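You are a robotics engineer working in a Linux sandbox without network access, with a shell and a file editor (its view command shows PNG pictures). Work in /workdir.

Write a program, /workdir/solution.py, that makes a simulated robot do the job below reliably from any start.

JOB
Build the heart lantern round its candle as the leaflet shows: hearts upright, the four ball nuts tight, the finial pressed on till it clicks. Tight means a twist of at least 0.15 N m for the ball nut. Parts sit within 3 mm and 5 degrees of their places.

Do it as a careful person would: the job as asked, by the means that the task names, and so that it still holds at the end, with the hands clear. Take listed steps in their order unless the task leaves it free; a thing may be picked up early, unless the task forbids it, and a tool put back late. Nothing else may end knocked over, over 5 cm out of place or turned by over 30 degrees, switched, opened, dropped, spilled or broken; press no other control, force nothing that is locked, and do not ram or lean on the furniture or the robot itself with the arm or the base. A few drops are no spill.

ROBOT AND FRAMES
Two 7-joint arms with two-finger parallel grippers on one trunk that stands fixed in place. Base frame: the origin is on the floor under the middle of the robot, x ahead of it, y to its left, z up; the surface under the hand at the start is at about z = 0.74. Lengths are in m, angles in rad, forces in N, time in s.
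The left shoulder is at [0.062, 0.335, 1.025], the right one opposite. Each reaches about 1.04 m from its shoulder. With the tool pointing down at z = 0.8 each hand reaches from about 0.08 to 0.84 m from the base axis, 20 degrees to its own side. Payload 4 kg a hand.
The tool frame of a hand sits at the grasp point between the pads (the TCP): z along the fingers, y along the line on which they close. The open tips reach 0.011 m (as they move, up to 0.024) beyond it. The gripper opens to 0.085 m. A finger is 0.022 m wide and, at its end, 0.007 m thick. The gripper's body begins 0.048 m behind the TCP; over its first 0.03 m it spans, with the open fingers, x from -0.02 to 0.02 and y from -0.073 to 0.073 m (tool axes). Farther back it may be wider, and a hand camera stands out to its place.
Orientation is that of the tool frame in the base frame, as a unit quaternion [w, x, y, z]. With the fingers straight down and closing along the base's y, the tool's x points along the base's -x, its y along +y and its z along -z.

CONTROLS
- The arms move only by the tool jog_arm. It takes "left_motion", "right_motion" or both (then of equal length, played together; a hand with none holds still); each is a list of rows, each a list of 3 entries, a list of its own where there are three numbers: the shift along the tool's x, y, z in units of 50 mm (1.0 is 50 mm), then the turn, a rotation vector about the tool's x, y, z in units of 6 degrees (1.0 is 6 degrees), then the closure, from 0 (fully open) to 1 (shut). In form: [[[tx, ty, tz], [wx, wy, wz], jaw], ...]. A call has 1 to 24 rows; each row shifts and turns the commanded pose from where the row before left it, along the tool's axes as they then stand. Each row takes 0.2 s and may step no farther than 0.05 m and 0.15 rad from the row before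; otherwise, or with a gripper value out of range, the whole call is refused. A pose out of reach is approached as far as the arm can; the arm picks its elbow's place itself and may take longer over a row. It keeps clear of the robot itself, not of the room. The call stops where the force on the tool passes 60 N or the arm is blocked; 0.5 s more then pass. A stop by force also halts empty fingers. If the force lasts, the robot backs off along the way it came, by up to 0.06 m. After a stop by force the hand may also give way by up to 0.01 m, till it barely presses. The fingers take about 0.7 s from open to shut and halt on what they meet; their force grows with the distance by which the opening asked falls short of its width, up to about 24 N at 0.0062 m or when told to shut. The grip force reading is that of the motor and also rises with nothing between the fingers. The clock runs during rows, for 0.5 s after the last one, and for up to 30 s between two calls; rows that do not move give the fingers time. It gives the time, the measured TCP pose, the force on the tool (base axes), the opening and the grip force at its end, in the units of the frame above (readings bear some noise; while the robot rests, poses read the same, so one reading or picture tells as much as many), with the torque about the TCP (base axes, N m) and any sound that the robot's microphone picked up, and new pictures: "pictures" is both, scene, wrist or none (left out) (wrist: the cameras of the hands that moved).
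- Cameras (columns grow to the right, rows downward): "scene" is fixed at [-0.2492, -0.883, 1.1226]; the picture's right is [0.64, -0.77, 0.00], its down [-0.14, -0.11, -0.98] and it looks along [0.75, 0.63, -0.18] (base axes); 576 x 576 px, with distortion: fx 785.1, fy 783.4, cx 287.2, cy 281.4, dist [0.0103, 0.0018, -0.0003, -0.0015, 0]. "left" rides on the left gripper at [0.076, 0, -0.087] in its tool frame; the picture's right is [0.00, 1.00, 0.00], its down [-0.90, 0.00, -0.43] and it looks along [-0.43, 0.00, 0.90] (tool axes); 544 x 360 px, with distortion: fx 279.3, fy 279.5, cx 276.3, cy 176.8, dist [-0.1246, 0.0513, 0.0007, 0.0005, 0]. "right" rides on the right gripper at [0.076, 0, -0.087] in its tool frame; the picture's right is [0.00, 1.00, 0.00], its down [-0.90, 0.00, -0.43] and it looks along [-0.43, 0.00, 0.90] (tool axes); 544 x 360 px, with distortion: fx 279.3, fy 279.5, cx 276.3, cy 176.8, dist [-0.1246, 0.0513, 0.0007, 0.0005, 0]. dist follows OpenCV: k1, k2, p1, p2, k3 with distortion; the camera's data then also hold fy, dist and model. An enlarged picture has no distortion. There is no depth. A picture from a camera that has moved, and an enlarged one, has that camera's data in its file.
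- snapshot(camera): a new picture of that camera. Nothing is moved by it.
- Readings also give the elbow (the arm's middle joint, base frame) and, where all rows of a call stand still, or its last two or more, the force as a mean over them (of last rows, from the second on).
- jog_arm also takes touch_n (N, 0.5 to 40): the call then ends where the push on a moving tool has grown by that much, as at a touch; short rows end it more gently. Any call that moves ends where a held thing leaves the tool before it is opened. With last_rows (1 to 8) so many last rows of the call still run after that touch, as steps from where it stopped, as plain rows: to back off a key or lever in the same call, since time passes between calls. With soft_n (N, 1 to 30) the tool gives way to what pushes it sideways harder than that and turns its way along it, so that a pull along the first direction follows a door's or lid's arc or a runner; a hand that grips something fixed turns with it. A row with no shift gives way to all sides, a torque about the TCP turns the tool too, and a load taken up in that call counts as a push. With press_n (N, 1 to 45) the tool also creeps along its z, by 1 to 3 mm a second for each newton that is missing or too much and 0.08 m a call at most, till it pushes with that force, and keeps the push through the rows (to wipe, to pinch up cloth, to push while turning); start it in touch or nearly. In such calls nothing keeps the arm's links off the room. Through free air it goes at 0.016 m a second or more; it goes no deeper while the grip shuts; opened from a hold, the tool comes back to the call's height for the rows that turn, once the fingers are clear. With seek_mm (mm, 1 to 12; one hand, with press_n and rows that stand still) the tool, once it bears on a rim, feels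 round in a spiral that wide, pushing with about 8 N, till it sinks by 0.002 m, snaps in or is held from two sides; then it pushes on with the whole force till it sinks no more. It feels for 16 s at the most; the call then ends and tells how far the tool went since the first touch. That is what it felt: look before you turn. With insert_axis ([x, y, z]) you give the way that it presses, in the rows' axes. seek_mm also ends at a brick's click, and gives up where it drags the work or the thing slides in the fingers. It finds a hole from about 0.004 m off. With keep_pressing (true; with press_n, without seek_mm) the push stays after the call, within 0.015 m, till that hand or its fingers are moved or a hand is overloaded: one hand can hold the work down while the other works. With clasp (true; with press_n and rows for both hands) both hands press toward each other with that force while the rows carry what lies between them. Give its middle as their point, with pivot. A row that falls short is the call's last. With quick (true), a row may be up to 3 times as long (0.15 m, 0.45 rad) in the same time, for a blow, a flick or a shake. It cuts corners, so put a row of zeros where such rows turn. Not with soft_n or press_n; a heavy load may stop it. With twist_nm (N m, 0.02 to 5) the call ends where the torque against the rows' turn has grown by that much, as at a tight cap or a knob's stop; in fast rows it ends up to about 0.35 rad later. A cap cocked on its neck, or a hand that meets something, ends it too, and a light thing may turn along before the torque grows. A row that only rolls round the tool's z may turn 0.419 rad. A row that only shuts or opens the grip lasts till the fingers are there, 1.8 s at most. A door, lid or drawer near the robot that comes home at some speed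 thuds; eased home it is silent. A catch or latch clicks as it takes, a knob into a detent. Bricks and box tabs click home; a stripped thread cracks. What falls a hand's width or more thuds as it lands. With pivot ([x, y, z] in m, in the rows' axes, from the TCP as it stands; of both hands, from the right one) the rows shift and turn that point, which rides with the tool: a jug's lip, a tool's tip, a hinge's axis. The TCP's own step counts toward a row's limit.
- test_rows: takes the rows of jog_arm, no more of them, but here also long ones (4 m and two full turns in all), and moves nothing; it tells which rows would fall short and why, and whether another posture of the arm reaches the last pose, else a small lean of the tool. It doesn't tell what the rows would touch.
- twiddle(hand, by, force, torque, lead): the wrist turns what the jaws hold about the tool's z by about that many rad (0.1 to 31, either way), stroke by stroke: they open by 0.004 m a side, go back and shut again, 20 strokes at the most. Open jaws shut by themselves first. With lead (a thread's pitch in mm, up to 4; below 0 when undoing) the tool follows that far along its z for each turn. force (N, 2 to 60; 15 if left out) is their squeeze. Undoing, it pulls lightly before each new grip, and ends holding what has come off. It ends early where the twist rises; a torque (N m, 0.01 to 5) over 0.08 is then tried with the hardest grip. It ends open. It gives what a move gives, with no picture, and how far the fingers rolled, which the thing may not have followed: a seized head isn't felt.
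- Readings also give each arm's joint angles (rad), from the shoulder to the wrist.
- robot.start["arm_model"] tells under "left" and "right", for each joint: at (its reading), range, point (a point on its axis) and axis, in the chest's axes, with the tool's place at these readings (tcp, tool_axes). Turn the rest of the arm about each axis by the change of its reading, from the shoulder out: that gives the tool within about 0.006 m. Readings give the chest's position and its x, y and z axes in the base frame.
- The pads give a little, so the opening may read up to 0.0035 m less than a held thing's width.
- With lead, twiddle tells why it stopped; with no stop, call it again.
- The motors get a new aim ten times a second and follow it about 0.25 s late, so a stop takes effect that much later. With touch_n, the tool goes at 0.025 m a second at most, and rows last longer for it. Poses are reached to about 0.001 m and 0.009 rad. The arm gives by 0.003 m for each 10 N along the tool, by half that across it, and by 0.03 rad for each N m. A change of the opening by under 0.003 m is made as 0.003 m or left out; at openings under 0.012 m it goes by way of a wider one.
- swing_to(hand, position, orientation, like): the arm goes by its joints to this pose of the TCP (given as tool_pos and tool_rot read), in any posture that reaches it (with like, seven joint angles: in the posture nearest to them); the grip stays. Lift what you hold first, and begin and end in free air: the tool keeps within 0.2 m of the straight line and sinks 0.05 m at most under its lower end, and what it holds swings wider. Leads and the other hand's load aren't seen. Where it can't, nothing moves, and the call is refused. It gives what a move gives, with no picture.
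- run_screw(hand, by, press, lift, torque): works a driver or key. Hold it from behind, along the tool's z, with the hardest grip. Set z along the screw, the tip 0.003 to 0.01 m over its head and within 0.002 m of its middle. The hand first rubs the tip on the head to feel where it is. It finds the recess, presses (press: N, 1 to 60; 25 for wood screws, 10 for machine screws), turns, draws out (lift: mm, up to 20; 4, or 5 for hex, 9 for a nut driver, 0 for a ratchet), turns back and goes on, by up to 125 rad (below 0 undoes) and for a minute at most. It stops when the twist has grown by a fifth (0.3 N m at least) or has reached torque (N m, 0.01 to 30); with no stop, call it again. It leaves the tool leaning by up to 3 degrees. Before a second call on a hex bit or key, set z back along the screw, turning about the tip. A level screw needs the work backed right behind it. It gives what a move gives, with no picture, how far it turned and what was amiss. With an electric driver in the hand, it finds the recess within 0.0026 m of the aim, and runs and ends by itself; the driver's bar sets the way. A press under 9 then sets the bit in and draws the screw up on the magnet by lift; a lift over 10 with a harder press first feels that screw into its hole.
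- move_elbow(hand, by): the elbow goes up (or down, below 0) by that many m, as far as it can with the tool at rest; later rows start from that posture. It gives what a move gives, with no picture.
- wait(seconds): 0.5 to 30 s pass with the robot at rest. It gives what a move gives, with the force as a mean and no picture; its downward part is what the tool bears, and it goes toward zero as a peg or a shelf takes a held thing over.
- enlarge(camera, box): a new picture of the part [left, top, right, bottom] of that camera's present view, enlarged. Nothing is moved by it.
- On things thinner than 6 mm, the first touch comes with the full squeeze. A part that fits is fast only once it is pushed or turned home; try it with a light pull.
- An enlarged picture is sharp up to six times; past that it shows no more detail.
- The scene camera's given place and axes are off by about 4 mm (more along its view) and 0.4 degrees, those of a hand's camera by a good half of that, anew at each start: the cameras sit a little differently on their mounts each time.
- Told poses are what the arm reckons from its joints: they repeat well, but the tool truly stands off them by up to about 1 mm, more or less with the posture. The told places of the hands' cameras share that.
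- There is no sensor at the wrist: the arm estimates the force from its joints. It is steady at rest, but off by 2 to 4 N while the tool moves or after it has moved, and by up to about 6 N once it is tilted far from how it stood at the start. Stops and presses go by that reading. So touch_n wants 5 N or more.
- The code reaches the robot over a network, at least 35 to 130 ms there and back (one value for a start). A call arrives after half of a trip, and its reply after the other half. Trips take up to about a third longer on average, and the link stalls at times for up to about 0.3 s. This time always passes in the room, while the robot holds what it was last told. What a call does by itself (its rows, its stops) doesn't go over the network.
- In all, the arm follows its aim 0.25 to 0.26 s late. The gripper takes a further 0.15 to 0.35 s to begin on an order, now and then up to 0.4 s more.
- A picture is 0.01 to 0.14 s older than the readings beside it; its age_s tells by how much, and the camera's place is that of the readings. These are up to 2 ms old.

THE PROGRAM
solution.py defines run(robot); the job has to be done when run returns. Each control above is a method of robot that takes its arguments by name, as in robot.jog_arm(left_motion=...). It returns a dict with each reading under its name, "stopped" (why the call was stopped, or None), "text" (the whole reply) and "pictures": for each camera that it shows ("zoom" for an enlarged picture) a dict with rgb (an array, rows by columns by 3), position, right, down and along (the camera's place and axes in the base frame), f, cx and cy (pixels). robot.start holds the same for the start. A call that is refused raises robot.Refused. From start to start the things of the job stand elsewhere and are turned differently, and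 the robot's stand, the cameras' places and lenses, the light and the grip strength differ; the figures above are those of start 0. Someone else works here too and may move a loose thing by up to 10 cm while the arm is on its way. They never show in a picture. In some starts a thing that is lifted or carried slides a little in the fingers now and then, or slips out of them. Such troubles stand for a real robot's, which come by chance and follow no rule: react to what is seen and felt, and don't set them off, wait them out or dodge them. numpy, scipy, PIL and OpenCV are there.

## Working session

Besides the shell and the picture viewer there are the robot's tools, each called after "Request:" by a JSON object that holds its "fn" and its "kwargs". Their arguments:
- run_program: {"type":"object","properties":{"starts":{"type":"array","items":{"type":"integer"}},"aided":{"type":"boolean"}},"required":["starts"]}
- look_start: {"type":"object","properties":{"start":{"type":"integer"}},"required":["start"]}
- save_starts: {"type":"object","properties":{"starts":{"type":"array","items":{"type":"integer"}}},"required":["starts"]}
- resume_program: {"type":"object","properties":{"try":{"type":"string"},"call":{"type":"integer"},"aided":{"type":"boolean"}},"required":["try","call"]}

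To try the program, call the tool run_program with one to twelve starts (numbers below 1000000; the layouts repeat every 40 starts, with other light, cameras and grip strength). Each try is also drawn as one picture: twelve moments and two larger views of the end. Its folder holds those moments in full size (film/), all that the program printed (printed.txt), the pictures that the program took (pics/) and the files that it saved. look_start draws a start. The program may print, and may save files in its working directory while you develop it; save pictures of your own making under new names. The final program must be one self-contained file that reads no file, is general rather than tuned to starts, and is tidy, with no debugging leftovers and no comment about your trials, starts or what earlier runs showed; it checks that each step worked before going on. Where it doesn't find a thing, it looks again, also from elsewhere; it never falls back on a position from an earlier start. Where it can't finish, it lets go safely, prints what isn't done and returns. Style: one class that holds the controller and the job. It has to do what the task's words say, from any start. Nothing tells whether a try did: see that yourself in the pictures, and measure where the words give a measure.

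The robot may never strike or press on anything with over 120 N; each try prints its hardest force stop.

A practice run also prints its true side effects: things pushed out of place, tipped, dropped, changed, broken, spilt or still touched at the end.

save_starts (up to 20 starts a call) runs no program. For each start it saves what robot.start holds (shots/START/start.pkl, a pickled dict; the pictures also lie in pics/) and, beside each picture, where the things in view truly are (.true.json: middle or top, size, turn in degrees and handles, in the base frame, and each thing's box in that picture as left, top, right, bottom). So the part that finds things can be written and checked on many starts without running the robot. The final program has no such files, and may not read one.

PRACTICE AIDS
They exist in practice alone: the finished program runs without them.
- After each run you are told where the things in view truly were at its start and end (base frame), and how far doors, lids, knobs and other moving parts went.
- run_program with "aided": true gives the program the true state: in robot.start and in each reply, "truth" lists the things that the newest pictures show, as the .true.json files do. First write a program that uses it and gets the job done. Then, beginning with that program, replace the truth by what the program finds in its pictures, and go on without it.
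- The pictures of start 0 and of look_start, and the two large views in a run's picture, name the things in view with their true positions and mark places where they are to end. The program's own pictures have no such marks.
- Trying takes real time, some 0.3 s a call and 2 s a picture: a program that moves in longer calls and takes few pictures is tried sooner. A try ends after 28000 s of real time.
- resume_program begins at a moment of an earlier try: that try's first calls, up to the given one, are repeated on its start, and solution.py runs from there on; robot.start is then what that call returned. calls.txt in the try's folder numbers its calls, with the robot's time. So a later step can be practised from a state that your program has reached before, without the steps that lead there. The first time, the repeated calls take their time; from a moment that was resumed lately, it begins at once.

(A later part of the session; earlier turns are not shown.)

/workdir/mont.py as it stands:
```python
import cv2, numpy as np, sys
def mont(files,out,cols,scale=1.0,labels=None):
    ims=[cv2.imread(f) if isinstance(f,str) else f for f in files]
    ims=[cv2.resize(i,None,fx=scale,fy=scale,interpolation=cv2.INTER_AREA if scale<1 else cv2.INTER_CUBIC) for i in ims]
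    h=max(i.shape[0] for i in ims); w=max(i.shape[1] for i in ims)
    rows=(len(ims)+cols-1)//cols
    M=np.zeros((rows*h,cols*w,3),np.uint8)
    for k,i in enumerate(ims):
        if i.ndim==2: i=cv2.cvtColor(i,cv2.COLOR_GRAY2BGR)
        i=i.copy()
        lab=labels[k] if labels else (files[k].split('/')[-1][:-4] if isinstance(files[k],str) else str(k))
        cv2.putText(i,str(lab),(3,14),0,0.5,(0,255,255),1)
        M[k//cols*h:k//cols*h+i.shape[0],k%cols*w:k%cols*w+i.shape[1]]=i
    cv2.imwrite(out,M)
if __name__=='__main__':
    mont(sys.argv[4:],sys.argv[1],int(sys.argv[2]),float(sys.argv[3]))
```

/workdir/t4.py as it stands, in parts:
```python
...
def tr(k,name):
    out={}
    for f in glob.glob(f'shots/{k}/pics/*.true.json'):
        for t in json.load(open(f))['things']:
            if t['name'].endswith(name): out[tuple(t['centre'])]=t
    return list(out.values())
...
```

```bash
cd /workdir && cat src/70_job.py src/80_top.py src/90_run.py dev.py x_c.py x_d.py build.py
```

```text
    # ------------------------------------------------------------ making room

    def choose_site(self):
        """A place between the racks where both hands reach over the whole lantern."""
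        racks = [(rack.pose, SOLIDS[rack.kind][0]) for rack in self.all("post rack", "panel rack")]

        def merit(site):
            rim = apply(site, filling(SOLIDS["base"][0]))
            room = min(distance(rim, *rack).min() for rack in racks)
            reach = min(self.slack(hand, downward(apply(site, [0.055, y, 0.29])))
                        for hand, y in (("left", -0.055), ("right", 0.055)))
            return 4 * min(room, 0.02) + min(reach, 0.02) - 0.05 * apart(site, self.one("base").pose)

        return max((frame([x, y, TABLE]) for x in max(self.front + 0.08, 0.49) + np.arange(8) * 0.01
                    for y in np.arange(-12, 13) * 0.01), key=merit)

    def drag_path(self):
        """Poses of the base from where it is to the site."""
        start = self.one("base").pose
        return [frame(start[:3, 3] + part * (self.site - start)[:3, 3], yaw=(1 - part) * yaw_of(start))
                for part in np.linspace(0, 1, 12)]

    def crowding(self, points):
        """How far points lie inside the room that the base needs on its way and at the site."""
        solid = SOLIDS["base"][0]
        points = np.array(points) * [1, 1, 0] + (TABLE + 0.009) * UP
        way = np.min([distance(points, pose, solid) for pose in self.drag_path()], 0)
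        return np.maximum(0.05 - way, 0.075 - distance(points, self.site, solid))

    def free_place(self, thing):
        """A level place within easy reach of the left hand, with room round it."""
        places = np.array([(x, y, 0) for x in np.arange(self.front + 0.06, 0.66, 0.01)
                           for y in np.arange(0.1, 0.44, 0.01)])
        places[:, 2] = self.surface(places)
        level = np.all([self.surface(places + offset) == places[:, 2] for offset in disc(45, count=12)], 0)
        places = places[level & (self.crowding(places) < -0.02)]
        racks = self.all("post rack", "panel rack")
        room = np.min([distance(places + 0.01 * UP, other.pose, solid) for other in self.things
                       if not any(other is one for one in (thing, *racks)) for solid in SOLIDS[other.kind]], 0)
        merit = (np.minimum(room, 0.06) + 0.2 * np.minimum(room, 0.15) + places[:, 2]
                 - 0.08 * np.linalg.norm(places[:, :2] - [0.54, 0.27], axis=1))
        return frame(places[merit.argmax()])

    def shift(self, thing, goals):
        """Moves a thing to one of the goals, with the hand that suits it."""
        hand = max(HANDS, key=lambda hand: self.plan(hand, thing, goals)[0] + 0.5 * (hand == "left"))
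        self.set_down(hand, self.take(hand, thing, goals))

    def put_aside(self, thing):
        place, stance = self.free_place(thing), STANCES.get(thing.kind, frame())
        self.shift(thing, [place @ frame(yaw=yaw) @ stance for yaw in ALL_ROUND[::2]])

    def stage(self, thing, stance, goals, holds):
        """Lays a thing so that the left hand can take it with one of the holds and bring it to a goal."""
        place, here = self.free_place(thing), thing.pose
        poses, merits = [here] + [place @ frame(yaw=yaw) @ stance for yaw in ALL_ROUND], []
        for thing.pose in poses:
            merits.append(self.plan("left", thing, goals, holds)[0])
        thing.pose = here
        if merits[0] < max(merits) - 0.1:
            self.shift(thing, [pose for pose, merit in zip(poses, merits) if merit > max(merits) - 0.03])

    # ------------------------------------------------------------ the steps

    def place_base(self):
        """Slides the base to the site, with one finger in its recess."""
        base = self.one("base")
        self.site = self.choose_site()
        for thing in self.all("candle") + self.all("cup", "finial", "nut"):
            if self.crowding([thing.pose[:3, 3]])[0] > 0:
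                self.put_aside(thing)
        hand = max(HANDS, key=lambda hand: self.plan(hand, base, [self.site])[0])
        self.use(hand)
        self.grasp(hand, base, [self.site])
        self.follow(hand, [pose @ inverse(base.grip) for pose in self.drag_path()])
        pose = self.aim[hand] @ base.grip
        base.pose = frame([*pose[:2, 3], TABLE], yaw=yaw_of(pose))
        self.release(hand)

    def fit_part(self, hand, thing, seats, depth, force):
        base = self.one("base")
        goal = self.take(hand, thing, [base.pose @ seat for seat in seats])
        self.insert(hand, inverse(base.pose) @ goal, depth, force)
        self.release(hand)

    def fit_cup(self):
        self.fit_part("left", self.one("cup"), [frame([0, 0, 0.005], yaw=yaw) for yaw in ALL_ROUND[::2]], 0.013, 10)

    def fit_candle(self):
        self.fit_part("left", self.one("candle"), [frame([0, 0, 0.009], yaw=yaw) for yaw in ALL_ROUND[::2]], 0.025, 10)

    def fit_post(self, corner):
        post = next(post for post in self.all("post") if not post.built)
        seat = frame([*np.array(CORNERS[corner]) * MM, 0.006], yaw=QUARTERS[corner])
        self.fit_part("left", post, [seat], 0.012, 15)

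    def fit_panel(self, colour, side):
        panel = next(panel for panel in self.all(colour + " panel") if not panel.built)
        seat = frame(yaw=QUARTERS[side]) @ frame([0, -0.055, 0.018])
        seats = [seat, seat @ frame(yaw=np.pi)] if colour == "red" else [seat]
        self.fit_part("right", panel, seats, 0.144, 10)

    def fit_roof(self):
        self.fit_part("right", self.one("roof"), [frame([0, 0, 0.148])], 0.015, 10)

    # ------------------------------------------------------------ the nuts

    def round_views(self, nut):
        """Three tool poses round a nut from which the left hand sees it; none if there is no room for them."""
        place = nut.pose[:3, 3] + 0.07 * UP
        way = place - self.shoulder["left"]
        poses = [downward(place, np.arctan2(way[1], way[0]) + np.pi + swing) for swing in (-2.1, 0, 2.1)]
        if all(self.reaches("left", pose) for pose in poses) and self.clearance(poses, self.body(0.04), [nut]) > 0.02:
            return poses
        return []

    def find_hole(self, views, middle):
        """The direction in which a nut's hole faces, or None if none of the pictures shows it."""
        ways, sums, counts = ball(1000, 1500), 0, 0
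        rings = np.array([[(disc(radius, 9, count=8)) @ align(UP, way).T for radius in (1.6, 5.2)] for way in ways])
        for view in views:
            sight = view.eye[:3, 3] - middle
            facing = ways @ sight > 0.3 * np.linalg.norm(sight)
            pixels = self.project(view, middle + rings)
            red = map_coordinates(self.layers(view, "any")[0], pixels.T[::-1], order=1, mode="nearest").T
            sums += facing * (1 - red[:, 0].mean(1) / np.maximum(np.quantile(red[:, 1], 0.2, axis=1), 1))
            counts += facing
        darkness = sums / np.maximum(counts, 1) + 0.03 * counts
        return ways[darkness.argmax()] if darkness.max() > 0.42 else None

    def examine(self, nut):
        """Looks at a nut from three sides and notes how it lies; gives the height of its middle."""
        for _ in range(4):
            if not self.round_views(nut):
                self.put_aside(nut)
            self.use("left")
            self.jaw["left"], views = 1 - GRIPS["nut"][0] / OPENING, []
            for pose in self.round_views(nut):
                self.travel("left", pose)
                if not views and not self.spot("left", nut):
                    break
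                views.append(self.look_at("left", apply(nut.pose, ball(16, 30))))
            if views:
                pose, share = self.fit(views, OUTLINES["nut"], frame(nut.pose[:3, 3]), (3, 3, 3, 0, 0, 0), reach=0.005,
                                       covers=self.obstacles([nut]))
                if share > 0.65:
                    middle, ground = pose[:3, 3], self.surface(pose[:3, 3])
                    hole = self.find_hole(views, middle)
                    lie = STANCES["nut"] if hole is None else frame(yaw=np.arctan2(hole[1], hole[0])) @ tipped(
                        np.arccos(-hole[2]))
                    nut.pose = frame([*middle[:2], ground]) @ lie
                    return middle[2] - ground
            self.recover("left", nut)
        raise Trouble("a nut couldn't be looked at")

    def tumble(self, nut):
        """Rolls a nut in the fingers by up to 85 degrees toward standing on its flat."""
        tilt = tilt_of(nut.pose)
        step = min(tilt - 95 * DEG if tilt > 105 * DEG else tilt, 85 * DEG)
        hold = frame(rotation=turn([0, tilt, 0])) @ downward([0, 0, 0], np.pi, -step / 2)
        holds = [hold @ frame([0, 0, 0.0037 - tip_reach(0.024)])]
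        goals = [self.free_place(nut) @ frame(yaw=yaw) @ tipped(tilt - step) for yaw in ALL_ROUND]
        self.stage(nut, tipped(tilt), goals, holds)
        self.set_down("left", self.take("left", nut, goals, holds))

    def stand_up(self, nut):
        """Brings a nut to stand on its flat, where the left hand can take it from straight above."""
        for attempt in range(6):
            height = self.examine(nut)
            if attempt == 0 and tilt_of(nut.pose) < DEG and height > 0.0106:
                nut.pose = frame([*nut.pose[:2, 3], self.surface(nut.pose[:3, 3])]) @ tipped(80 * DEG)
            if tilt_of(nut.pose) < DEG:
                return
            self.tumble(nut)
        raise Trouble("a nut couldn't be stood on its flat")

    def twist(self, hand, by, torque):
        """Turns the nut between the fingers; gives how far, and whether the twist rose to the torque."""
        reply = self.call("twiddle", hand=hand, by=by, force=15, torque=torque, lead=1.0)
        self.aim[hand], self.jaw[hand] = self.tool(hand), 1 - self.width(hand) / OPENING
        return reply.get("fingers rolled", 0), "rose to the torque" in (reply["stopped"] or "")

    def measure(self, hand, name, pose, stations):
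        """Finds a stud or the finial's socket in close pictures, taken with the held thing at the stations."""
        views = []
        for station in stations:
            self.carry(hand, station)
            views.append(self.look_at(hand, apply(pose, np.vstack(OUTLINES[name][-1][0]))))
        pose, share = self.fit(views, OUTLINES[name], pose, (2, 2, len(views) - 1, 0, 0, 0), reach=0.003)
        if share < 0.45:
            raise Trouble(f"the {name} isn't where it should be")
        return pose

    def fit_nut(self, corner):
        """Sets a nut on a stud and runs it down to the roof."""
        base, hand = self.one("base"), "left"
        nut = min((nut for nut in self.all("nut") if not nut.built), key=lambda nut: apart(nut.pose, base.pose))
        self.stand_up(nut)
        seat = frame([*np.array(CORNERS[corner]) * MM, 0.165])
        goals = [base.pose @ seat @ frame(yaw=yaw) for yaw in ALL_ROUND]
        self.take(hand, nut, goals, [inverse(frame(rotation=nut.pose[:3, :3])) @ pinch(0.009, 0.024, yaw, 0)
                                     for yaw in ALL_ROUND])
        goal = min(goals, key=lambda goal: abs(self.posture(hand, goal @ inverse(nut.grip))[6] + 1.2))
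        self.carry(hand, raised(goal, 0.033))
        self.sight(hand)
        stud = self.measure(hand, "stud", raised(base.pose @ seat, -0.009), [raised(goal, 0.033)])
        goal[:3, 3] = apply(stud, 0.009 * UP)
        for _ in range(4):
            home = self.line_up(hand, goal, 0.02)
            self.move(hand, raised(home, 0.011), step=0.005)
            self.feel(hand, raised(home, -0.003), 5)
            if apart(self.inspect(hand), goal) < 0.001 and 0.003 < (self.tool(hand) - home)[2, 3] < 0.008:
                break
            self.move(hand, raised(home, 0.02), step=0.005)
        else:
            raise Trouble("a nut couldn't be set on its stud")
        turned, down = 0, False
        for _ in range(8):
            rolled, rose = self.twist(hand, min(48 - turned, 31), 0.06)
            turned += rolled
            down = rose and turned > 25
            if down or turned > 47:
                break
        self.release(hand)
        if not down:
            nut.pose = frame([*goal[:2, 3], TABLE]) @ STANCES["nut"]
            raise Trouble("a nut didn't run down its stud")
        self.build_in(nut, seat)

    def tighten(self, corner):
        """Tightens a nut while the other hand holds the lantern by the opposite one."""
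        nut, opposite = (min(self.all("nut"), key=lambda nut: np.linalg.norm(nut.seat[:2, 3] / MM - CORNERS[k]))
                         for k in (corner, corner - 2))
        hand = "left" if nut.pose[1, 3] > opposite.pose[1, 3] else "right"
        helper, outward = OTHER[hand], np.pi / 2 if hand == "left" else -np.pi / 2
        self.use(helper)
        self.grasp(helper, opposite, [opposite.pose], [pinch(0.009, 0.024, outward + swing, 25 * DEG)
                                                       for swing in (0, -0.3, 0.3)])
        self.grasp(hand, nut, [nut.pose], [pinch(0.009, 0.024, yaw, 0) for yaw in ALL_ROUND])
        tight = any(self.twist(hand, 1.5, torque)[1] for torque in (0.22, 0.22, 0.19, 0.17))
        self.release(hand)
        self.release(helper)
        if not tight:
            raise Trouble("a nut didn't come tight")

    # ------------------------------------------------------------ the finial

    def meeting(self, holds):
        """A pose for the finial, low over the table, at which both hands have reach and room for their holds."""
        body = self.body(0.052)

        def merit(pose):
            tools = [pose @ hold for hold in holds]
            if not all(map(self.reaches, HANDS, tools)):
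                return -np.inf
            return 30 * self.clearance(tools, body, self.all("finial"), 0.02) - pose[2, 3] - sum(
                map(self.strain, HANDS, tools))

        return max((frame([self.front + 0.13, y, z], turn([lean * DEG, 0, 0]))
                    for y in (0.18, 0.24) for z in (0.83, 0.87, 0.91, 0.95) for lean in (35, 45)), key=merit)

    def hand_over(self, finial):
        """The left hand takes the finial by its lobes and offers its faces to the right hand."""
        giver = frame(rotation=STANCES["finial"][:3, :3].T) @ pinch(0.007, 0.035, -np.pi / 2, 0)
        taker = downward([0, 0, 0.006], np.pi)
        place = self.meeting((giver, taker))
        self.stage(finial, STANCES["finial"], [place], [giver])
        self.take("left", finial, [place], [giver])
        self.carry("left", place)
        pose = self.inspect("left") @ frame([0, 0.001, 0]) @ taker
        self.jaw["right"] = 1 - 0.028 / OPENING
        self.travel("right", pose @ frame(-0.04 * UP))
        if self.feel("right", pose) > 0.003 or abs(self.set_jaw("right", 0) - 0.013) > 0.003:
            self.release("right", 0.028)
            raise Trouble("the finial couldn't be handed over")
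        grip = inverse(self.tool("right")) @ self.tool("left") @ finial.grip
        self.release("left")
        finial.grip, self.held["right"] = frame(grip[:3, 3] * [1, 0, 1], taker[:3, :3].T), finial

    def fit_finial(self):
        """Sets the finial in the roof, its heart along the red panels, and presses till it clicks."""
        base, finial, hand = self.one("base"), self.one("finial"), "right"
        self.hand_over(finial)
        self.use(hand)
        seat = min((frame([0, 0, 0.211], yaw=yaw) for yaw in QUARTERS[1::2]),
                   key=lambda seat: self.strain(hand, base.pose @ seat @ inverse(finial.grip)))
        self.insert(hand, seat, 0.01, 6)
        clicked = any(self.follow(hand, [self.aim[hand]], rest=9, press_n=force).get("heard")
                      for force in (18, 26, 32, 38, 45, 45))
        self.move(hand, raised(self.aim[hand], 0.002))
        self.release(hand, 0.03)
        if not clicked:
            raise Trouble("the finial didn't click")

    # ------------------------------------------------------------ the whole job

    def steps(self):
        """The leaflet's steps in their order: name, method and arguments."""
        return [("finding the parts", self.survey), ("the base", self.place_base), ("the cup", self.fit_cup),
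                ("the candle", self.fit_candle),
                *((f"post {k + 1}", self.fit_post, k) for k in range(4)),
                *((f"red panel {k + 1}", self.fit_panel, "red", 2 * k + 1) for k in range(2)),
                *((f"pink panel {k + 1}", self.fit_panel, "pink", 2 * k) for k in range(2)),
                ("the roof", self.fit_roof),
                *((f"nut {k + 1}", self.fit_nut, k) for k in range(4)),
                *((f"tightening nut {k + 1}", self.tighten, k) for k in range(4)),
                ("the finial", self.fit_finial)]
import pickle, time, os, sys, traceback
np.set_printoptions(suppress=True, linewidth=200)
def brief(T): return f"({T[0,3]*1e3:.1f},{T[1,3]*1e3:.1f},{T[2,3]*1e3:.1f}) y{np.degrees(yaw_of(T)):.1f} t{np.degrees(min(tilt_of(T),np.pi-tilt_of(T))):.1f}"
class Dev(LanternBuilder):
    ncall=0; nfit=0; npic=0; verbose=True; draw=True
    def __init__(s,robot,resume=None):
        s.t0=time.time()
        if resume:
            s.__dict__.update(pickle.load(open('/workdir/runs/%s/ckpt_%s.pkl'%tuple(resume.split('/')),'rb'))); s.robot=robot
            robot.start['pictures']=s.pics0; s.t0=time.time(); s.npic=0; s.__dict__.setdefault('bias',{h:np.zeros(3) for h in HANDS})
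            s.wall=s.fixtures[1][0][1,3]
            for t in s.things:
                if not hasattr(t,'on'): t.on=s.one('base') if t.built else None
        else:
            LanternBuilder.__init__(s,robot); s.pics0=robot.start['pictures']
            s.tag='%d'%(abs(hash(tuple(robot.start['right_tool_pos'])))%1000)
    def save(s,name,quiet=False):
        d={k:v for k,v in s.__dict__.items() if k!='robot'}
        pickle.dump(d,open(f'ckpt_{name}.pkl','wb')); line=f'== CKPT {name} call {s.ncall} t {s.reading["t"]} real {time.time()-s.t0:.0f}'
        s.log(line,not quiet)
    def log(s,line,loud=True):
        open('log.txt','a').write(line+'\n')
        if loud: print(line)
    def call(s,control,**a):
        r=LanternBuilder.call(s,control,**a); s.ncall+=1
        if control in('snapshot','enlarge'): s.npic+=1; return r
        h=a.get('hand') or ('left' if 'left_motion' in a else 'right')
        ex={k:v for k,v in r.items() if k not in('text','pictures','t','stopped','truth') and not k.startswith(('left_','right_','chest','stopped')) and 'joints allow' not in k}
        opt={k:(round(v,3) if isinstance(v,float) else v) for k,v in a.items() if not k.endswith('motion') and k not in('hand','insert_axis','pivot')}
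        ex={k:v for k,v in ex.items() if not(control=='move_elbow' and 'out of reach' in k)}
        loud=s.verbose is True or ex or (r['stopped'] and 'as much as was asked' not in r['stopped']) or (s.verbose and 'touch_n' in a and s.held[h])
        if control=='twiddle' and not s.verbose: loud=False
        s.log(' '.join(map(str,[f"  #{s.ncall} t{r['t']:.0f} {h[0]} {'' if control=='jog_arm' else control}",brief(s.tool(h)),'F',r[h+'_contact_force'],'Mz',r[h+'_wrist_torque'][2],'w%.1f'%(r[h+'_grip_width']*1e3),'q%.1f,%.1f'%tuple(r[h+'_joint angles'][2::4]),opt or '',(r['stopped'] or '').replace('stopped in row','STOP').replace('the force on the tool changed by as much as was asked','touch').split('; the commanded')[0].replace(' (left hand)','').replace(' (right hand)','')[:200],ex or ''])),loud)
        return r
    def view_of(s,hand,picture):
        v=LanternBuilder.view_of(s,hand,picture); v.n=s.ncall; v.npic=s.npic; return v
    def fit(s,views,outlines,pose,play,pivot=None,reach=0.004,covers=(),**k):
        out=LanternBuilder.fit(s,views,outlines,pose,play,pivot,reach,covers,**k); s.nfit+=1
        bare=[{k:x for k,x in vars(v).items() if k not in('rgb','layers')} for v in views]
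        with open('fits.pkl','ab') as f: pickle.dump(dict(n=s.nfit,views=bare,outlines=outlines,pose=pose,play=play,pivot=pivot,reach=reach,covers=covers,out=out),f)
        who=sys._getframe(1).f_code.co_name
        d=inverse(frame(pose[:3,3]))@out[0]
        s.log(f'  fit{s.nfit} {who} #{s.ncall} {brief(out[0])} d {np.round(d[:3,3]*1e3,1)} q{out[1]:.2f}',s.verbose or out[1]<0.5)
        if s.draw:
            ims=[]
            for v in views[-2:]:
                im=cv2.resize(v.rgb[:,:,::-1].astype(np.uint8),None,fx=1.5,fy=1.5,interpolation=cv2.INTER_CUBIC)
                rows=s.edges(v,outlines,out[0],0.001,covers)
                for P,r in zip(s.project(v,apply(out[0],rows[:,:3])),rows):
                    ok=r[8]>5 and abs((P-r[5:7])@r[3:5])*r[7]<max(.0005,.8*r[7])
                    cv2.circle(im,tuple(np.int32(((P+.5)*1.5-.5)*16)),12,(0,255,0) if ok else (255,0,255),-1,cv2.LINE_AA,4)
                ims.append(im[:536])
            cv2.imwrite(f'fit{s.nfit:03d}_{who}.jpg',np.hstack(ims),[1,88])
        return out
    def recover(s,hand,thing):
        a=thing.pose; s.log(f'  RECOVER {thing.kind} #{s.ncall}'); LanternBuilder.recover(s,hand,thing); s.log(f'  -> {brief(a)} now {brief(thing.pose)}')
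    def scene(s,point,half):
        v=LanternBuilder.view_of(s,'left',s.pics0['scene']); u=s.project(v,np.array(point),v.told); r=half*v.focus[0]/apply(inverse(v.told),point)[2]
        return s.call('enlarge',camera='scene',box=[int(np.clip(x,0,576)) for x in(u[0]-r,u[1]-r,u[0]+r,u[1]+r)])
    def truth(s,name,r=None): return [t for t in (r or s.reading).get('truth',[]) if t['name'].endswith(name)]
def stretch(s,first,last):
    names=[x[0] for x in s.steps()]
    for name,step,*a in s.steps()[names.index(first):names.index(last)+1]:
        t=s.reading['t']
        try: step(*a)
        except Trouble as e:
            print('TROUBLE in',name,':',e,'| at',[f.name for f in traceback.extract_tb(sys.exc_info()[2])][1:])
            s.call('snapshot',camera='scene'); s.look('left'); s.look('right'); s.save('trouble'); return False
        s.save(name.replace(' ','_'),quiet=True)
    return True
def run(robot):
    s=Dev(robot); s.verbose=False
    stretch(s,'finding the parts','the roof'); s.save('end')
def run(robot):
    s=Dev(robot,'025_start2/the_roof'); s.verbose='fit'
    base=s.one('base'); s.use('left'); s.park('left')
    for p in ([0,-.055,.082],[-.055,0,.082]): s.scene(apply(base.pose,p),.085)
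    s.save('a')
import glob,sys
src=''.join(open(f).read() for f in sorted(glob.glob('/workdir/src/*.py')))
open('/workdir/lantern.py','w').write(src)
if len(sys.argv)>1:
    src+='\n\n'+open('/workdir/dev.py').read()+'\n\n'+open(sys.argv[1]).read()
open('/workdir/solution.py','w').write(src)
compile(src,'solution.py','exec')
```

```bash
cd /workdir && cat ck.py t3.py t4.py t9.py t10.py; ls; ls runs | tail -30; nproc; free -g
```

```text
import pickle
from lantern import *
np.set_printoptions(suppress=True,precision=3,linewidth=200)
def load(name):
    s=LanternBuilder.__new__(LanternBuilder); s.__dict__.update(pickle.load(open('/workdir/runs/%s/ckpt_%s.pkl'%tuple(name.split('/')),'rb')))
    s.wall=s.fixtures[1][0][1,3]
    for t in s.things:
        if not hasattr(t,'on'): t.on=s.one('base') if t.built else None
    return s
import json,sv
from lantern import *
import lantern
def jview(f):
    d=json.load(open(f[:-4]+'.json')); d['rgb']=cv2.imread(f)[:,:,::-1]
    s=LanternBuilder.__new__(LanternBuilder); s.mount={'left':np.eye(4)}; s.reading={'left_grip_width':0.085}
    return s.view_of('left',d)
def orth(v,c,z,half,res,yaw=0):
    g=np.arange(-half,half,res); X,Y=np.meshgrid(g,g)
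    P=apply(frame([c[0],c[1],z],yaw=yaw),np.stack([-Y,-X,0*X],-1))
    u=LanternBuilder.project(v,P).astype(np.float32)
    return cv2.remap(v.rgb[:,:,::-1].astype(np.uint8),u[...,0],u[...,1],cv2.INTER_CUBIC)
def grid(im,step):
    im=im.copy(); n=im.shape[0]//2
    for k in range(-40,41):
        p=int(n+k*step); ov=im.copy(); cv2.line(ov,(p,0),(p,9999),(255,255,0),1); cv2.line(ov,(0,p),(9999,p),(255,255,0),1); im=cv2.addWeighted(ov,.6 if k==0 else .2,im,.4 if k==0 else .8,0)
    return im
if __name__=='__main__':
    v=jview('runs/003_start0/pics/022_zoom.png')
    m=(v.rgb[...,0]>2.2*v.rgb[...,1]); ys,xs=np.nonzero(m)
    ray=v.eye[:3,:3]@np.r_[(np.array([xs.mean(),ys.mean()])-v.middle)/v.focus,1]; c=v.eye[:3,3]+ray*(0.7475-v.eye[2,3])/ray[2]; print(c,v.eye[:3,3])
    a=grid(orth(v,c,0.7475,0.035,0.0001,np.radians(-137)),50)
    V=sv.load(0)
    b=grid(orth(V[0],(0.59,-0.301),0.778,0.0875,0.00025,np.radians(4)),40)
    cv2.imwrite('v/a.png',np.hstack([a,b]))
    for k in (0,9,11,13):
        print(k,[ (t['name'],t['centre'],t['size'],t['yaw'],t['tilt']) for v in sv.load(k) for t in v.truth or [] if 'finial' in t['name']][:1])
def cview(run,k,ck,hand='left',width=0.05):
    """k-th picture taken (1-based)"""
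    import pickle,glob
    d=pickle.load(open(ck if '/' in ck else f'runs/{run}/ckpt_{ck}.pkl','rb'))
    s=LanternBuilder.__new__(LanternBuilder); s.__dict__.update(d); s.reading[hand+'_grip_width']=width
    f=pics(run)[k-1]; p=json.load(open(f[:-4]+'.json')); p['rgb']=cv2.imread(f)[:,:,::-1]
    return s,s.view_of(hand,p)
def pics(run):
    import glob
    return sorted([f for f in glob.glob(f'runs/{run}/pics/*.png') if '/000_' not in f],key=lambda f:int(f.split('/')[-1].split('_')[0]))
def fits(run,off=0):
    import pickle
    out={}; P=pics(run)
    with open(f'runs/{run}/fits.pkl','rb') as f:
        while True:
            try: d=pickle.load(f)
            except EOFError: return out
            d['files']=[P[v['npic']-1+off] for v in d['views']]; out[d['n']]=d
def fviews(d): return [SimpleNamespace(**v,rgb=np.float32(cv2.imread(f)[:,:,::-1]),layers={}) for v,f in zip(d['views'],d['files'])]
S=LanternBuilder.__new__(LanternBuilder)
def polar(v,T,z,r0,r1,res=0.02):
    r=np.arange(r0,r1,res); a=np.arange(0,360,.5)*DEG
    P=np.stack([np.outer(r,np.cos(a)),np.outer(r,np.sin(a)),np.full((len(r),len(a)),z)],-1)*MM
    u=np.float32(LanternBuilder.project(v,apply(T,P))); im=cv2.remap(v.rgb[:,:,::-1].astype(np.uint8),u,None,cv2.INTER_CUBIC)
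    for k in range(int(r0)+1,int(r1)+1):
        y=int((k-r0)/res); cv2.line(im,(0,y),(720,y),(255,255,0),1); cv2.putText(im,str(k),(2,y-2),0,.4,(0,255,255))
    return im
from t3 import *
s=LanternBuilder.__new__(LanternBuilder); s.mount={h:np.eye(4) for h in HANDS}
import glob
def tr(k,name):
    out={}
    for f in glob.glob(f'shots/{k}/pics/*.true.json'):
        for t in json.load(open(f))['things']:
            if t['name'].endswith(name): out[tuple(t['centre'])]=t
    return list(out.values())
if __name__=='__main__':
  for k in (0,2,6,9,11,13,16,19):
    V=sv.load(k); line=f'{k}: '
    for name,z,vs in(('panel',.77,V[:1]),('post',.755,V[3:4])):
        T=tr(k,name); c=np.mean([t['centre'] for t in T],0); yaw=wrap(np.mean([wrap(t['yaw']*DEG,np.pi/2) for t in T]),np.pi/2)
        v=vs[0]; F=frame([c[0],c[1],z],yaw=yaw); L=s.layers(v,'warm')[0]
        def prof(pts): 
            u=s.project(v,apply(F,pts)); return map_coordinates(L,u.T[::-1],order=1).T.mean(0)
        g=np.arange(-.32,.2,.0005)
        px=np.gradient(prof(np.array([[[x,y,0] for x in g] for y in np.linspace(-.1,.1,21)])))
        py=np.gradient(prof(np.array([[[x,y,0] for y in g] for x in np.linspace(-.09,-.05,21)])))
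        def pk(p,a,b,sg): m=(g>a)&(g<b); return g[m][np.argmax(p[m]*sg)]*1e3
        line+=f'{name} n{len(T)} yaw{yaw/DEG:.0f} x {pk(px,-.3,-.2,1):.0f} {pk(px,.03,.09,-1):.0f} y {pk(py,-.15,-.09,1):.0f} {pk(py,.09,.15,-1):.0f} '
        line+=str([np.round(apply(inverse(F),t['centre'])[:2]*1e3).tolist() for t in (tr(k,'roof') if name=='panel' else tr(k,'cup'))])+' | '
    print(line)
from t4 import *
import time,sys
def kind_of(o):
    for k,v in {**OUTLINES,'end+':PANEL_ENDS[1],'end-':PANEL_ENDS[-1]}.items():
        if len(v)==len(o) and all(len(a[0])==len(b[0]) and a[0][0].shape==b[0][0].shape and np.allclose(a[0][0],b[0][0]) for a,b in zip(v,o)): return k
def cases(who,runs=[f'025_start{k}' for k in (0,2,3,4,5,6,7,8,9,10)]):
    for run in runs:
        F=fits(run)
        for f in sorted(glob.glob(f'runs/{run}/fit*_{who}.jpg')):
            n=int(f.split('/')[-1][3:6]); d=F[n]; yield run,n,kind_of(d['outlines']),d
if __name__=='__main__':
  rng=np.random.default_rng(0); seen={}
  for run,n,kind,d in cases('spot'):
    if kind is None: continue
    v=fviews(d)[0]; T=d['out'][0]; o=OUTLINES[kind]
    if kind=='candle': o=[(o[0][0],'any',0),o[1]]
    play=PLAY.get(kind,(3,3,0,0,0,3)); cell=np.clip(np.ptp(np.vstack(o[0][0]),axis=0).max()/44,.5*MM,1.2*MM)
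    off=rng.uniform(-1,1,2)*.004; P=frame([*off,0])@T
    yaws=np.arange(-3,4)*play[5]*DEG if play[5] else [0]
    poses=[frame(P[:3,3],turn(y*UP)@P[:3,:3]) for y in yaws]; g=np.arange(-.012,.0121,cell); sh=lattice(g,g,[0])
    t0=time.time(); sc=S.match([v],o,poses,sh,cell,d['covers']); k,j=np.unravel_index(sc.argmax(),sc.shape); t=time.time()-t0
    Q=frame(sh[j])@poses[k]; far=np.linalg.norm(sh-sh[j],axis=1)>.003
    p,q=S.fit([v],o,Q,play,reach=2.5*cell,covers=d['covers'])
    e=gap(p,T); 
    seen.setdefault(kind,[]).append('%s/%d:%.2f/%.2f q%.2f e%.1f'%(run[9:],n,sc.max(),sc[:,far].max(),q,e[0]*1e3))
  for k,v in seen.items(): print(k,len(v),' | '.join(sorted(v,key=lambda x:x.split(':')[1])[:9]), '\n   BIG:',[x for x in v if float(x.split(' e')[1])>.5][:8])
from t9 import *
def ends(side): return [([corners((side*50.5,),(-2,2),(6,128))],'any',0),([corners((side*50.5,side*10),(-2,2),(128,))],'any',0)]+[([corners((side*50.5,),(-1.2,1.2),(z,))],'any',0) for z in(6,128)]
seen={}
for run,n,kind,d in cases('inspect'):
    if kind is None or d['out'][1]<.5: continue
    v=fviews(d)[0]; T=d['out'][0]; o=d['outlines']
    if kind=='candle': o=[(o[0][0],'any',0),o[1]]
    if kind.startswith('end'): o=ends(1 if kind=='end+' else -1); kind='panel'
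    res=[]
    for slide in (0,7):
        t0=time.time()
        P=raised(T,slide*MM); g=inverse(v.tool)@P
        th=np.arange(-3,4)*1.5 if kind!='nut' else np.zeros(1)
        poses=[v.tool@frame(rotation=turn([0,a*DEG,0]))@g for a in th]
        cell=.0006; L=lattice(np.arange(-.0048,.005,cell),[0],np.arange(-.003,.016,cell)); sh=L@v.tool[:3,:3].T
        sc=S.match([v],o,poses,sh,cell,())-(0.012*abs(th))[:,None]-15*abs(L[:,0])-3*abs(L[:,2])
        k,j=np.unravel_index(sc.argmax(),sc.shape); Q=frame(sh[j])@poses[k]
        p,q=S.fit([v],o,Q,d['play'],v.tool,.002)
        e=v.tool[:3,:3].T@(p-T)[:3,3]*1e3
        res.append((abs(e[0])+abs(e[2])/3,'%s/%d s%d: %.2f q%.2f x%.1f z%.1f a%.1f'%(run[9:],n,slide,sc.max(),q,e[0],e[2],gap(p,T)[1]/DEG)))
    seen.setdefault(kind,[]).extend(res)
for k,v in seen.items(): print(k,len(v),' | '.join(x[1] for x in sorted(v)[::-1][:8]))
__pycache__
build.py
ck.py
ckpt
core0.py
dev.py
lantern.py
lib0.py
mont.py
pics
runs
shots
solution.py
src
start0
sv.py
t1.py
t10.py
t11.py
t2.py
t3.py
t4.py
t4b.py
t5.py
t6.py
t7.py
t8.py
t9.py
v
vis0.py
x_a.py
x_b.py
x_c.py
x_d.py
x_survey.py
008_start9
009_start9
010_start1
011_start1
012_start1
013_start1
014_start1
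015_start1
016_start1
017_start1
018_start1
019_start10
019_start11
019_start7
019_start9
020_start1
021_start1
022_start1
023_start1
024_start1
025_start0
025_start10
025_start2
025_start3
025_start4
025_start5
025_start6
025_start7
025_start8
025_start9
2
               total        used        free      shared  buff/cache   available
Mem:               3           0           3           0           0           3
Swap:              0           0           0
```

```bash
cd /workdir && ls runs/025_start2 | head -30 && ls runs/025_start2/film && ls runs/*.png 2>/dev/null | tail -3; tail -5 runs/025_start2/calls.txt; grep -n "" runs/025_start6/log.txt | tail -22
```

```text
calls.txt
ckpt_end.pkl
ckpt_finding_the_parts.pkl
ckpt_pink_panel_1.pkl
ckpt_pink_panel_2.pkl
ckpt_post_1.pkl
ckpt_post_2.pkl
ckpt_post_3.pkl
ckpt_post_4.pkl
ckpt_red_panel_1.pkl
ckpt_red_panel_2.pkl
ckpt_the_base.pkl
ckpt_the_candle.pkl
ckpt_the_cup.pkl
ckpt_the_roof.pkl
film
film.png
fit001_calibrate.jpg
fit002_calibrate.jpg
fit003_survey.jpg
fit004_survey.jpg
fit005_spot.jpg
fit006_inspect.jpg
fit007_spot.jpg
fit008_spot.jpg
fit009_sight.jpg
fit010_inspect.jpg
fit011_spot.jpg
fit012_sight.jpg
fit013_inspect.jpg
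00_0s.png
01_28s.png
02_55s.png
03_73s.png
04_98s.png
05_125s.png
06_157s.png
07_195s.png
08_242s.png
09_289s.png
10_364s.png
11_440s.png
273 434.6 s enlarge
274 435.6 s jog_arm
275 437.4 s jog_arm
276 439.0 s jog_arm
277 440.4 s jog_arm
113:  #117 t191 l  (645.9,320.8,898.1) y-89.5 t0.1 F [-1.1, -1.9, 0.3] Mz 0.23 w18.0 q-0.1,1.5   
114:  #118 t193 l  (645.9,320.9,1008.8) y-89.5 t0.1 F [0.0, -1.3, -0.1] Mz 0.14 w18.0 q-0.1,1.5   
115:  #119 t196 l  (546.7,-46.6,1008.5) y-90.3 t0.3 F [0.0, -1.5, -0.2] Mz 0.19 w18.0 q-0.1,0.9   
116:  #120 t198 l  (547.1,-46.0,908.7) y-90.2 t0.3 F [-0.2, -1.4, -1.1] Mz 0.13 w18.0 q-0.1,0.9   
117:  fit16 sight #121 (490.7,9.6,740.0) y-0.0 t0.0 d [-0.6  0.2  0. ] q1.00
118:  fit17 inspect #122 (546.8,-46.1,768.8) y89.9 t0.3 d [ 0.6 -0.7  0.3] q0.88
119:  #123 t199 l  (545.9,-45.4,901.0) y-90.2 t0.3 F [-0.8, -0.4, 1.3] Mz 0.17 w18.0 q-0.1,0.9   
120:  #124 t201 l  (546.0,-45.3,885.8) y-90.2 t0.3 F [-1.9, 0.6, 10.7] Mz 0.03 w18.0 q-0.1,0.9 {'touch_n': 15}  
121:  #125 t203 l  (545.8,-45.1,885.9) y-90.2 t0.3 F [0.4, -0.4, 2.1] Mz 0.03 w34.0 q-0.1,0.9   
122:  #126 t204 l  (546.2,-45.3,929.3) y-90.3 t0.3 F [2.1, -0.8, -0.7] Mz 0.02 w34.0 q-0.1,0.9   
123:== CKPT post_2 call 126 t 204.1 real 428
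124:  #127 t205 l  (546.0,-45.4,942.7) y-90.2 t0.3 F [1.3, -2.3, 1.1] Mz 0.0 w34.0 q-0.1,0.9   
125:  #128 t208 l  (643.8,379.5,942.7) y-89.8 t0.1 F [0.9, -1.1, 1.9] Mz 0.19 w34.0 q-0.1,1.6   
126:  fit18 spot #129 (644.5,380.0,743.0) y90.3 t0.0 d [-0.1  0.1  0. ] q0.91
127:  #130 t209 l  (644.0,380.0,927.2) y-89.8 t0.1 F [1.3, -1.6, 0.7] Mz 0.18 w34.0 q-0.1,1.6   
128:  #131 t212 l  (643.7,379.8,882.0) y-89.8 t0.2 F [-0.9, 0.2, -0.6] Mz 0.15 w34.0 q-0.1,1.6 {'touch_n': 8.0}  
129:  #132 t213 l  (643.8,379.8,882.4) y-89.8 t0.1 F [-0.8, 0.3, -0.5] Mz 0.15 w18.0 q-0.1,1.6   
130:  #133 t214 l  (643.8,379.5,899.2) y-89.8 t0.1 F [-0.8, -2.3, 0.2] Mz -0.1 w18.0 q-0.1,1.6   
131:  #134 t216 l  (643.7,379.7,1009.1) y-89.8 t0.1 F [1.0, -0.1, 0.1] Mz 0.15 w18.0 q-0.1,1.6   
132:  #135 t219 l  (558.8,105.4,1009.1) y-11.6 t0.2 F [-0.8, -0.6, 1.2] Mz 0.05 w0.0 q0.1,-0.2  STOP 12: the held thing left the tool {'heard': 'thud'}
133:== CKPT trouble call 138 t 218.8 real 463
134:== CKPT end call 138 t 218.8 real 463
```

View /workdir/start0/pics/000_scene.png

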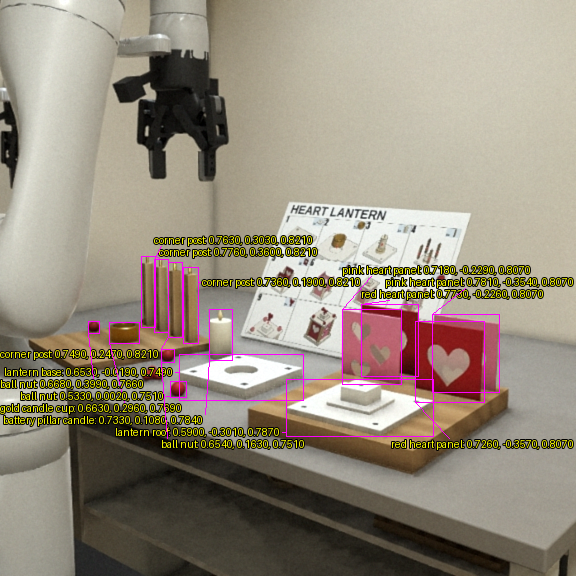

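```bash
cd /workdir && cp lantern.py lantern_old.py && cp -r src src_old && grep -h "^  #" runs/025_start*/log.txt | grep -o " w[0-9.]*" | sort | uniq -c | sort -k2.2n | awk '{printf "%s:%s ",$2,$1}'; echo; tail -12 runs/025_start9/log.txt; ls runs/025_start6 | grep -v "^fit\|ckpt"; grep -i "post" runs/025_start6/*.txt | grep -v "log.txt\|calls" | head -12; python3 - <<'E'
from t4 import *
for k in range(20):
    P=tr(k,'panel'); Q=tr(k,'post')
    print(k,'panel',max(t['centre'][0] for t in P) if P else None,'post',max(t['centre'][0] for t in Q) if Q else None,end=' | ')
E
```

```text
w46.2:1 w65.9:1 w66.1:1 w51.5:2 w51.6:2 w57.7:2 w72.1:2 w45.9:3 w46.4:3 w46.5:3 w66.0:3 w72.0:3 w0.0:4 w23.1:4 w33.5:4 w33.6:4 w33.7:4 w58.1:4 w22.4:5 w39.4:5 w39.7:5 w57.9:5 w66.3:5 w71.6:5 w57.6:6 w72.5:6 w21.9:7 w35.4:7 w39.6:7 w52.9:7 w53.2:7 w71.7:7 w72.3:7 w21.6:8 w40.5:8 w46.0:8 w51.7:9 w51.9:9 w23.7:10 w34.3:10 w65.5:10 w71.5:10 w58.3:11 w34.4:12 w4.1:14 w35.1:15 w52.0:17 w52.5:17 w72.4:18 w35.2:21 w58.0:23 w58.5:24 w40.3:25 w65.6:25 w23.5:28 w18.1:30 w4.0:32 w34.1:34 w34.0:35 w39.5:35 w52.4:35 w66.4:35 w57.5:37 w85.2:38 w18.0:40 w58.4:49 w33.9:67 w3.9:97 w22.1:104 w40.0:106 w17.9:123 w85.1:153 w85.3:192 
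  #195 t305 l  (546.8,45.1,929.9) y-0.2 t0.4 F [-1.4, -0.5, -1.6] Mz -0.11 w34.3 q-0.0,-0.5   
== CKPT post_3 call 195 t 304.8 real 622
  #196 t306 l  (547.1,45.0,943.4) y-0.3 t0.5 F [0.5, -0.5, -1.4] Mz -0.12 w34.1 q-0.0,-0.5   
  #197 t309 l  (643.8,288.2,943.0) y90.0 t0.4 F [-0.3, -0.6, -1.4] Mz -0.14 w34.1 q0.3,-1.5   
  fit29 spot #198 (645.2,286.9,743.0) y90.2 t0.0 d [-0.1  0.1  0. ] q0.94
  #199 t310 l  (645.3,287.7,927.4) y90.5 t0.3 F [-0.5, -0.4, -0.2] Mz -0.02 w34.1 q0.3,-1.5   
  #200 t313 l  (645.0,287.4,882.8) y90.4 t0.3 F [-0.4, 0.1, 0.2] Mz -0.04 w34.1 q0.3,-1.5 {'touch_n': 8.0}  
  #201 t314 l  (644.8,287.4,882.5) y90.3 t0.4 F [-0.2, -0.7, 0.4] Mz -0.2 w18.0 q0.3,-1.5   
  #202 t315 l  (644.8,287.2,899.0) y90.3 t0.3 F [-0.6, -0.7, -2.0] Mz -0.07 w18.0 q0.3,-1.5   
  #203 t317 l  (645.2,287.3,1009.8) y90.5 t0.4 F [0.7, -0.9, -0.3] Mz 0.1 w0.0 q0.4,-1.5  STOP 5: the held thing left the tool 
== CKPT trouble call 206 t 317.0 real 649
== CKPT end call 206 t 317.0 real 649
calls.txt
film
film.png
log.txt
pics
printed.txt
solution.py
runs/025_start6/printed.txt:TROUBLE in post 3 : the left hand was stopped on its way | at ['fit_post', 'fit_part', 'insert', 'carry', 'settle', 'travel']
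0 panel 0.781 post 0.776 | 1 panel 0.679 post 0.651 | 2 panel 0.685 post 0.658 | 3 panel 0.736 post 0.714 | 4 panel 0.673 post 0.645 | 5 panel 0.746 post 0.724 | 6 panel 0.684 post 0.645 | 7 panel 0.738 post 0.729 | 8 panel 0.695 post 0.645 | 9 panel 0.691 post 0.645 | 10 panel 0.784 post 0.717 | 11 panel 0.785 post 0.727 | 12 panel 0.674 post 0.656 | 13 panel 0.772 post 0.745 | 14 panel 0.77 post 0.745 | 15 panel 0.729 post 0.731 | 16 panel 0.781 post 0.745 | 17 panel 0.723 post 0.695 | 18 panel 0.682 post 0.635 | 19 panel 0.736 post 0.679 | 
```

```bash
cd /workdir && ls runs/025_start6/pics | tail -8; python3 mont.py v/a.png 3 1 $(ls runs/025_start6/pics/*.png | sort -V | tail -3)
```

```text
157_zoom.json
157_zoom.png
164_scene.json
164_scene.png
165_left.json
165_left.png
166_right.json
166_right.png
```

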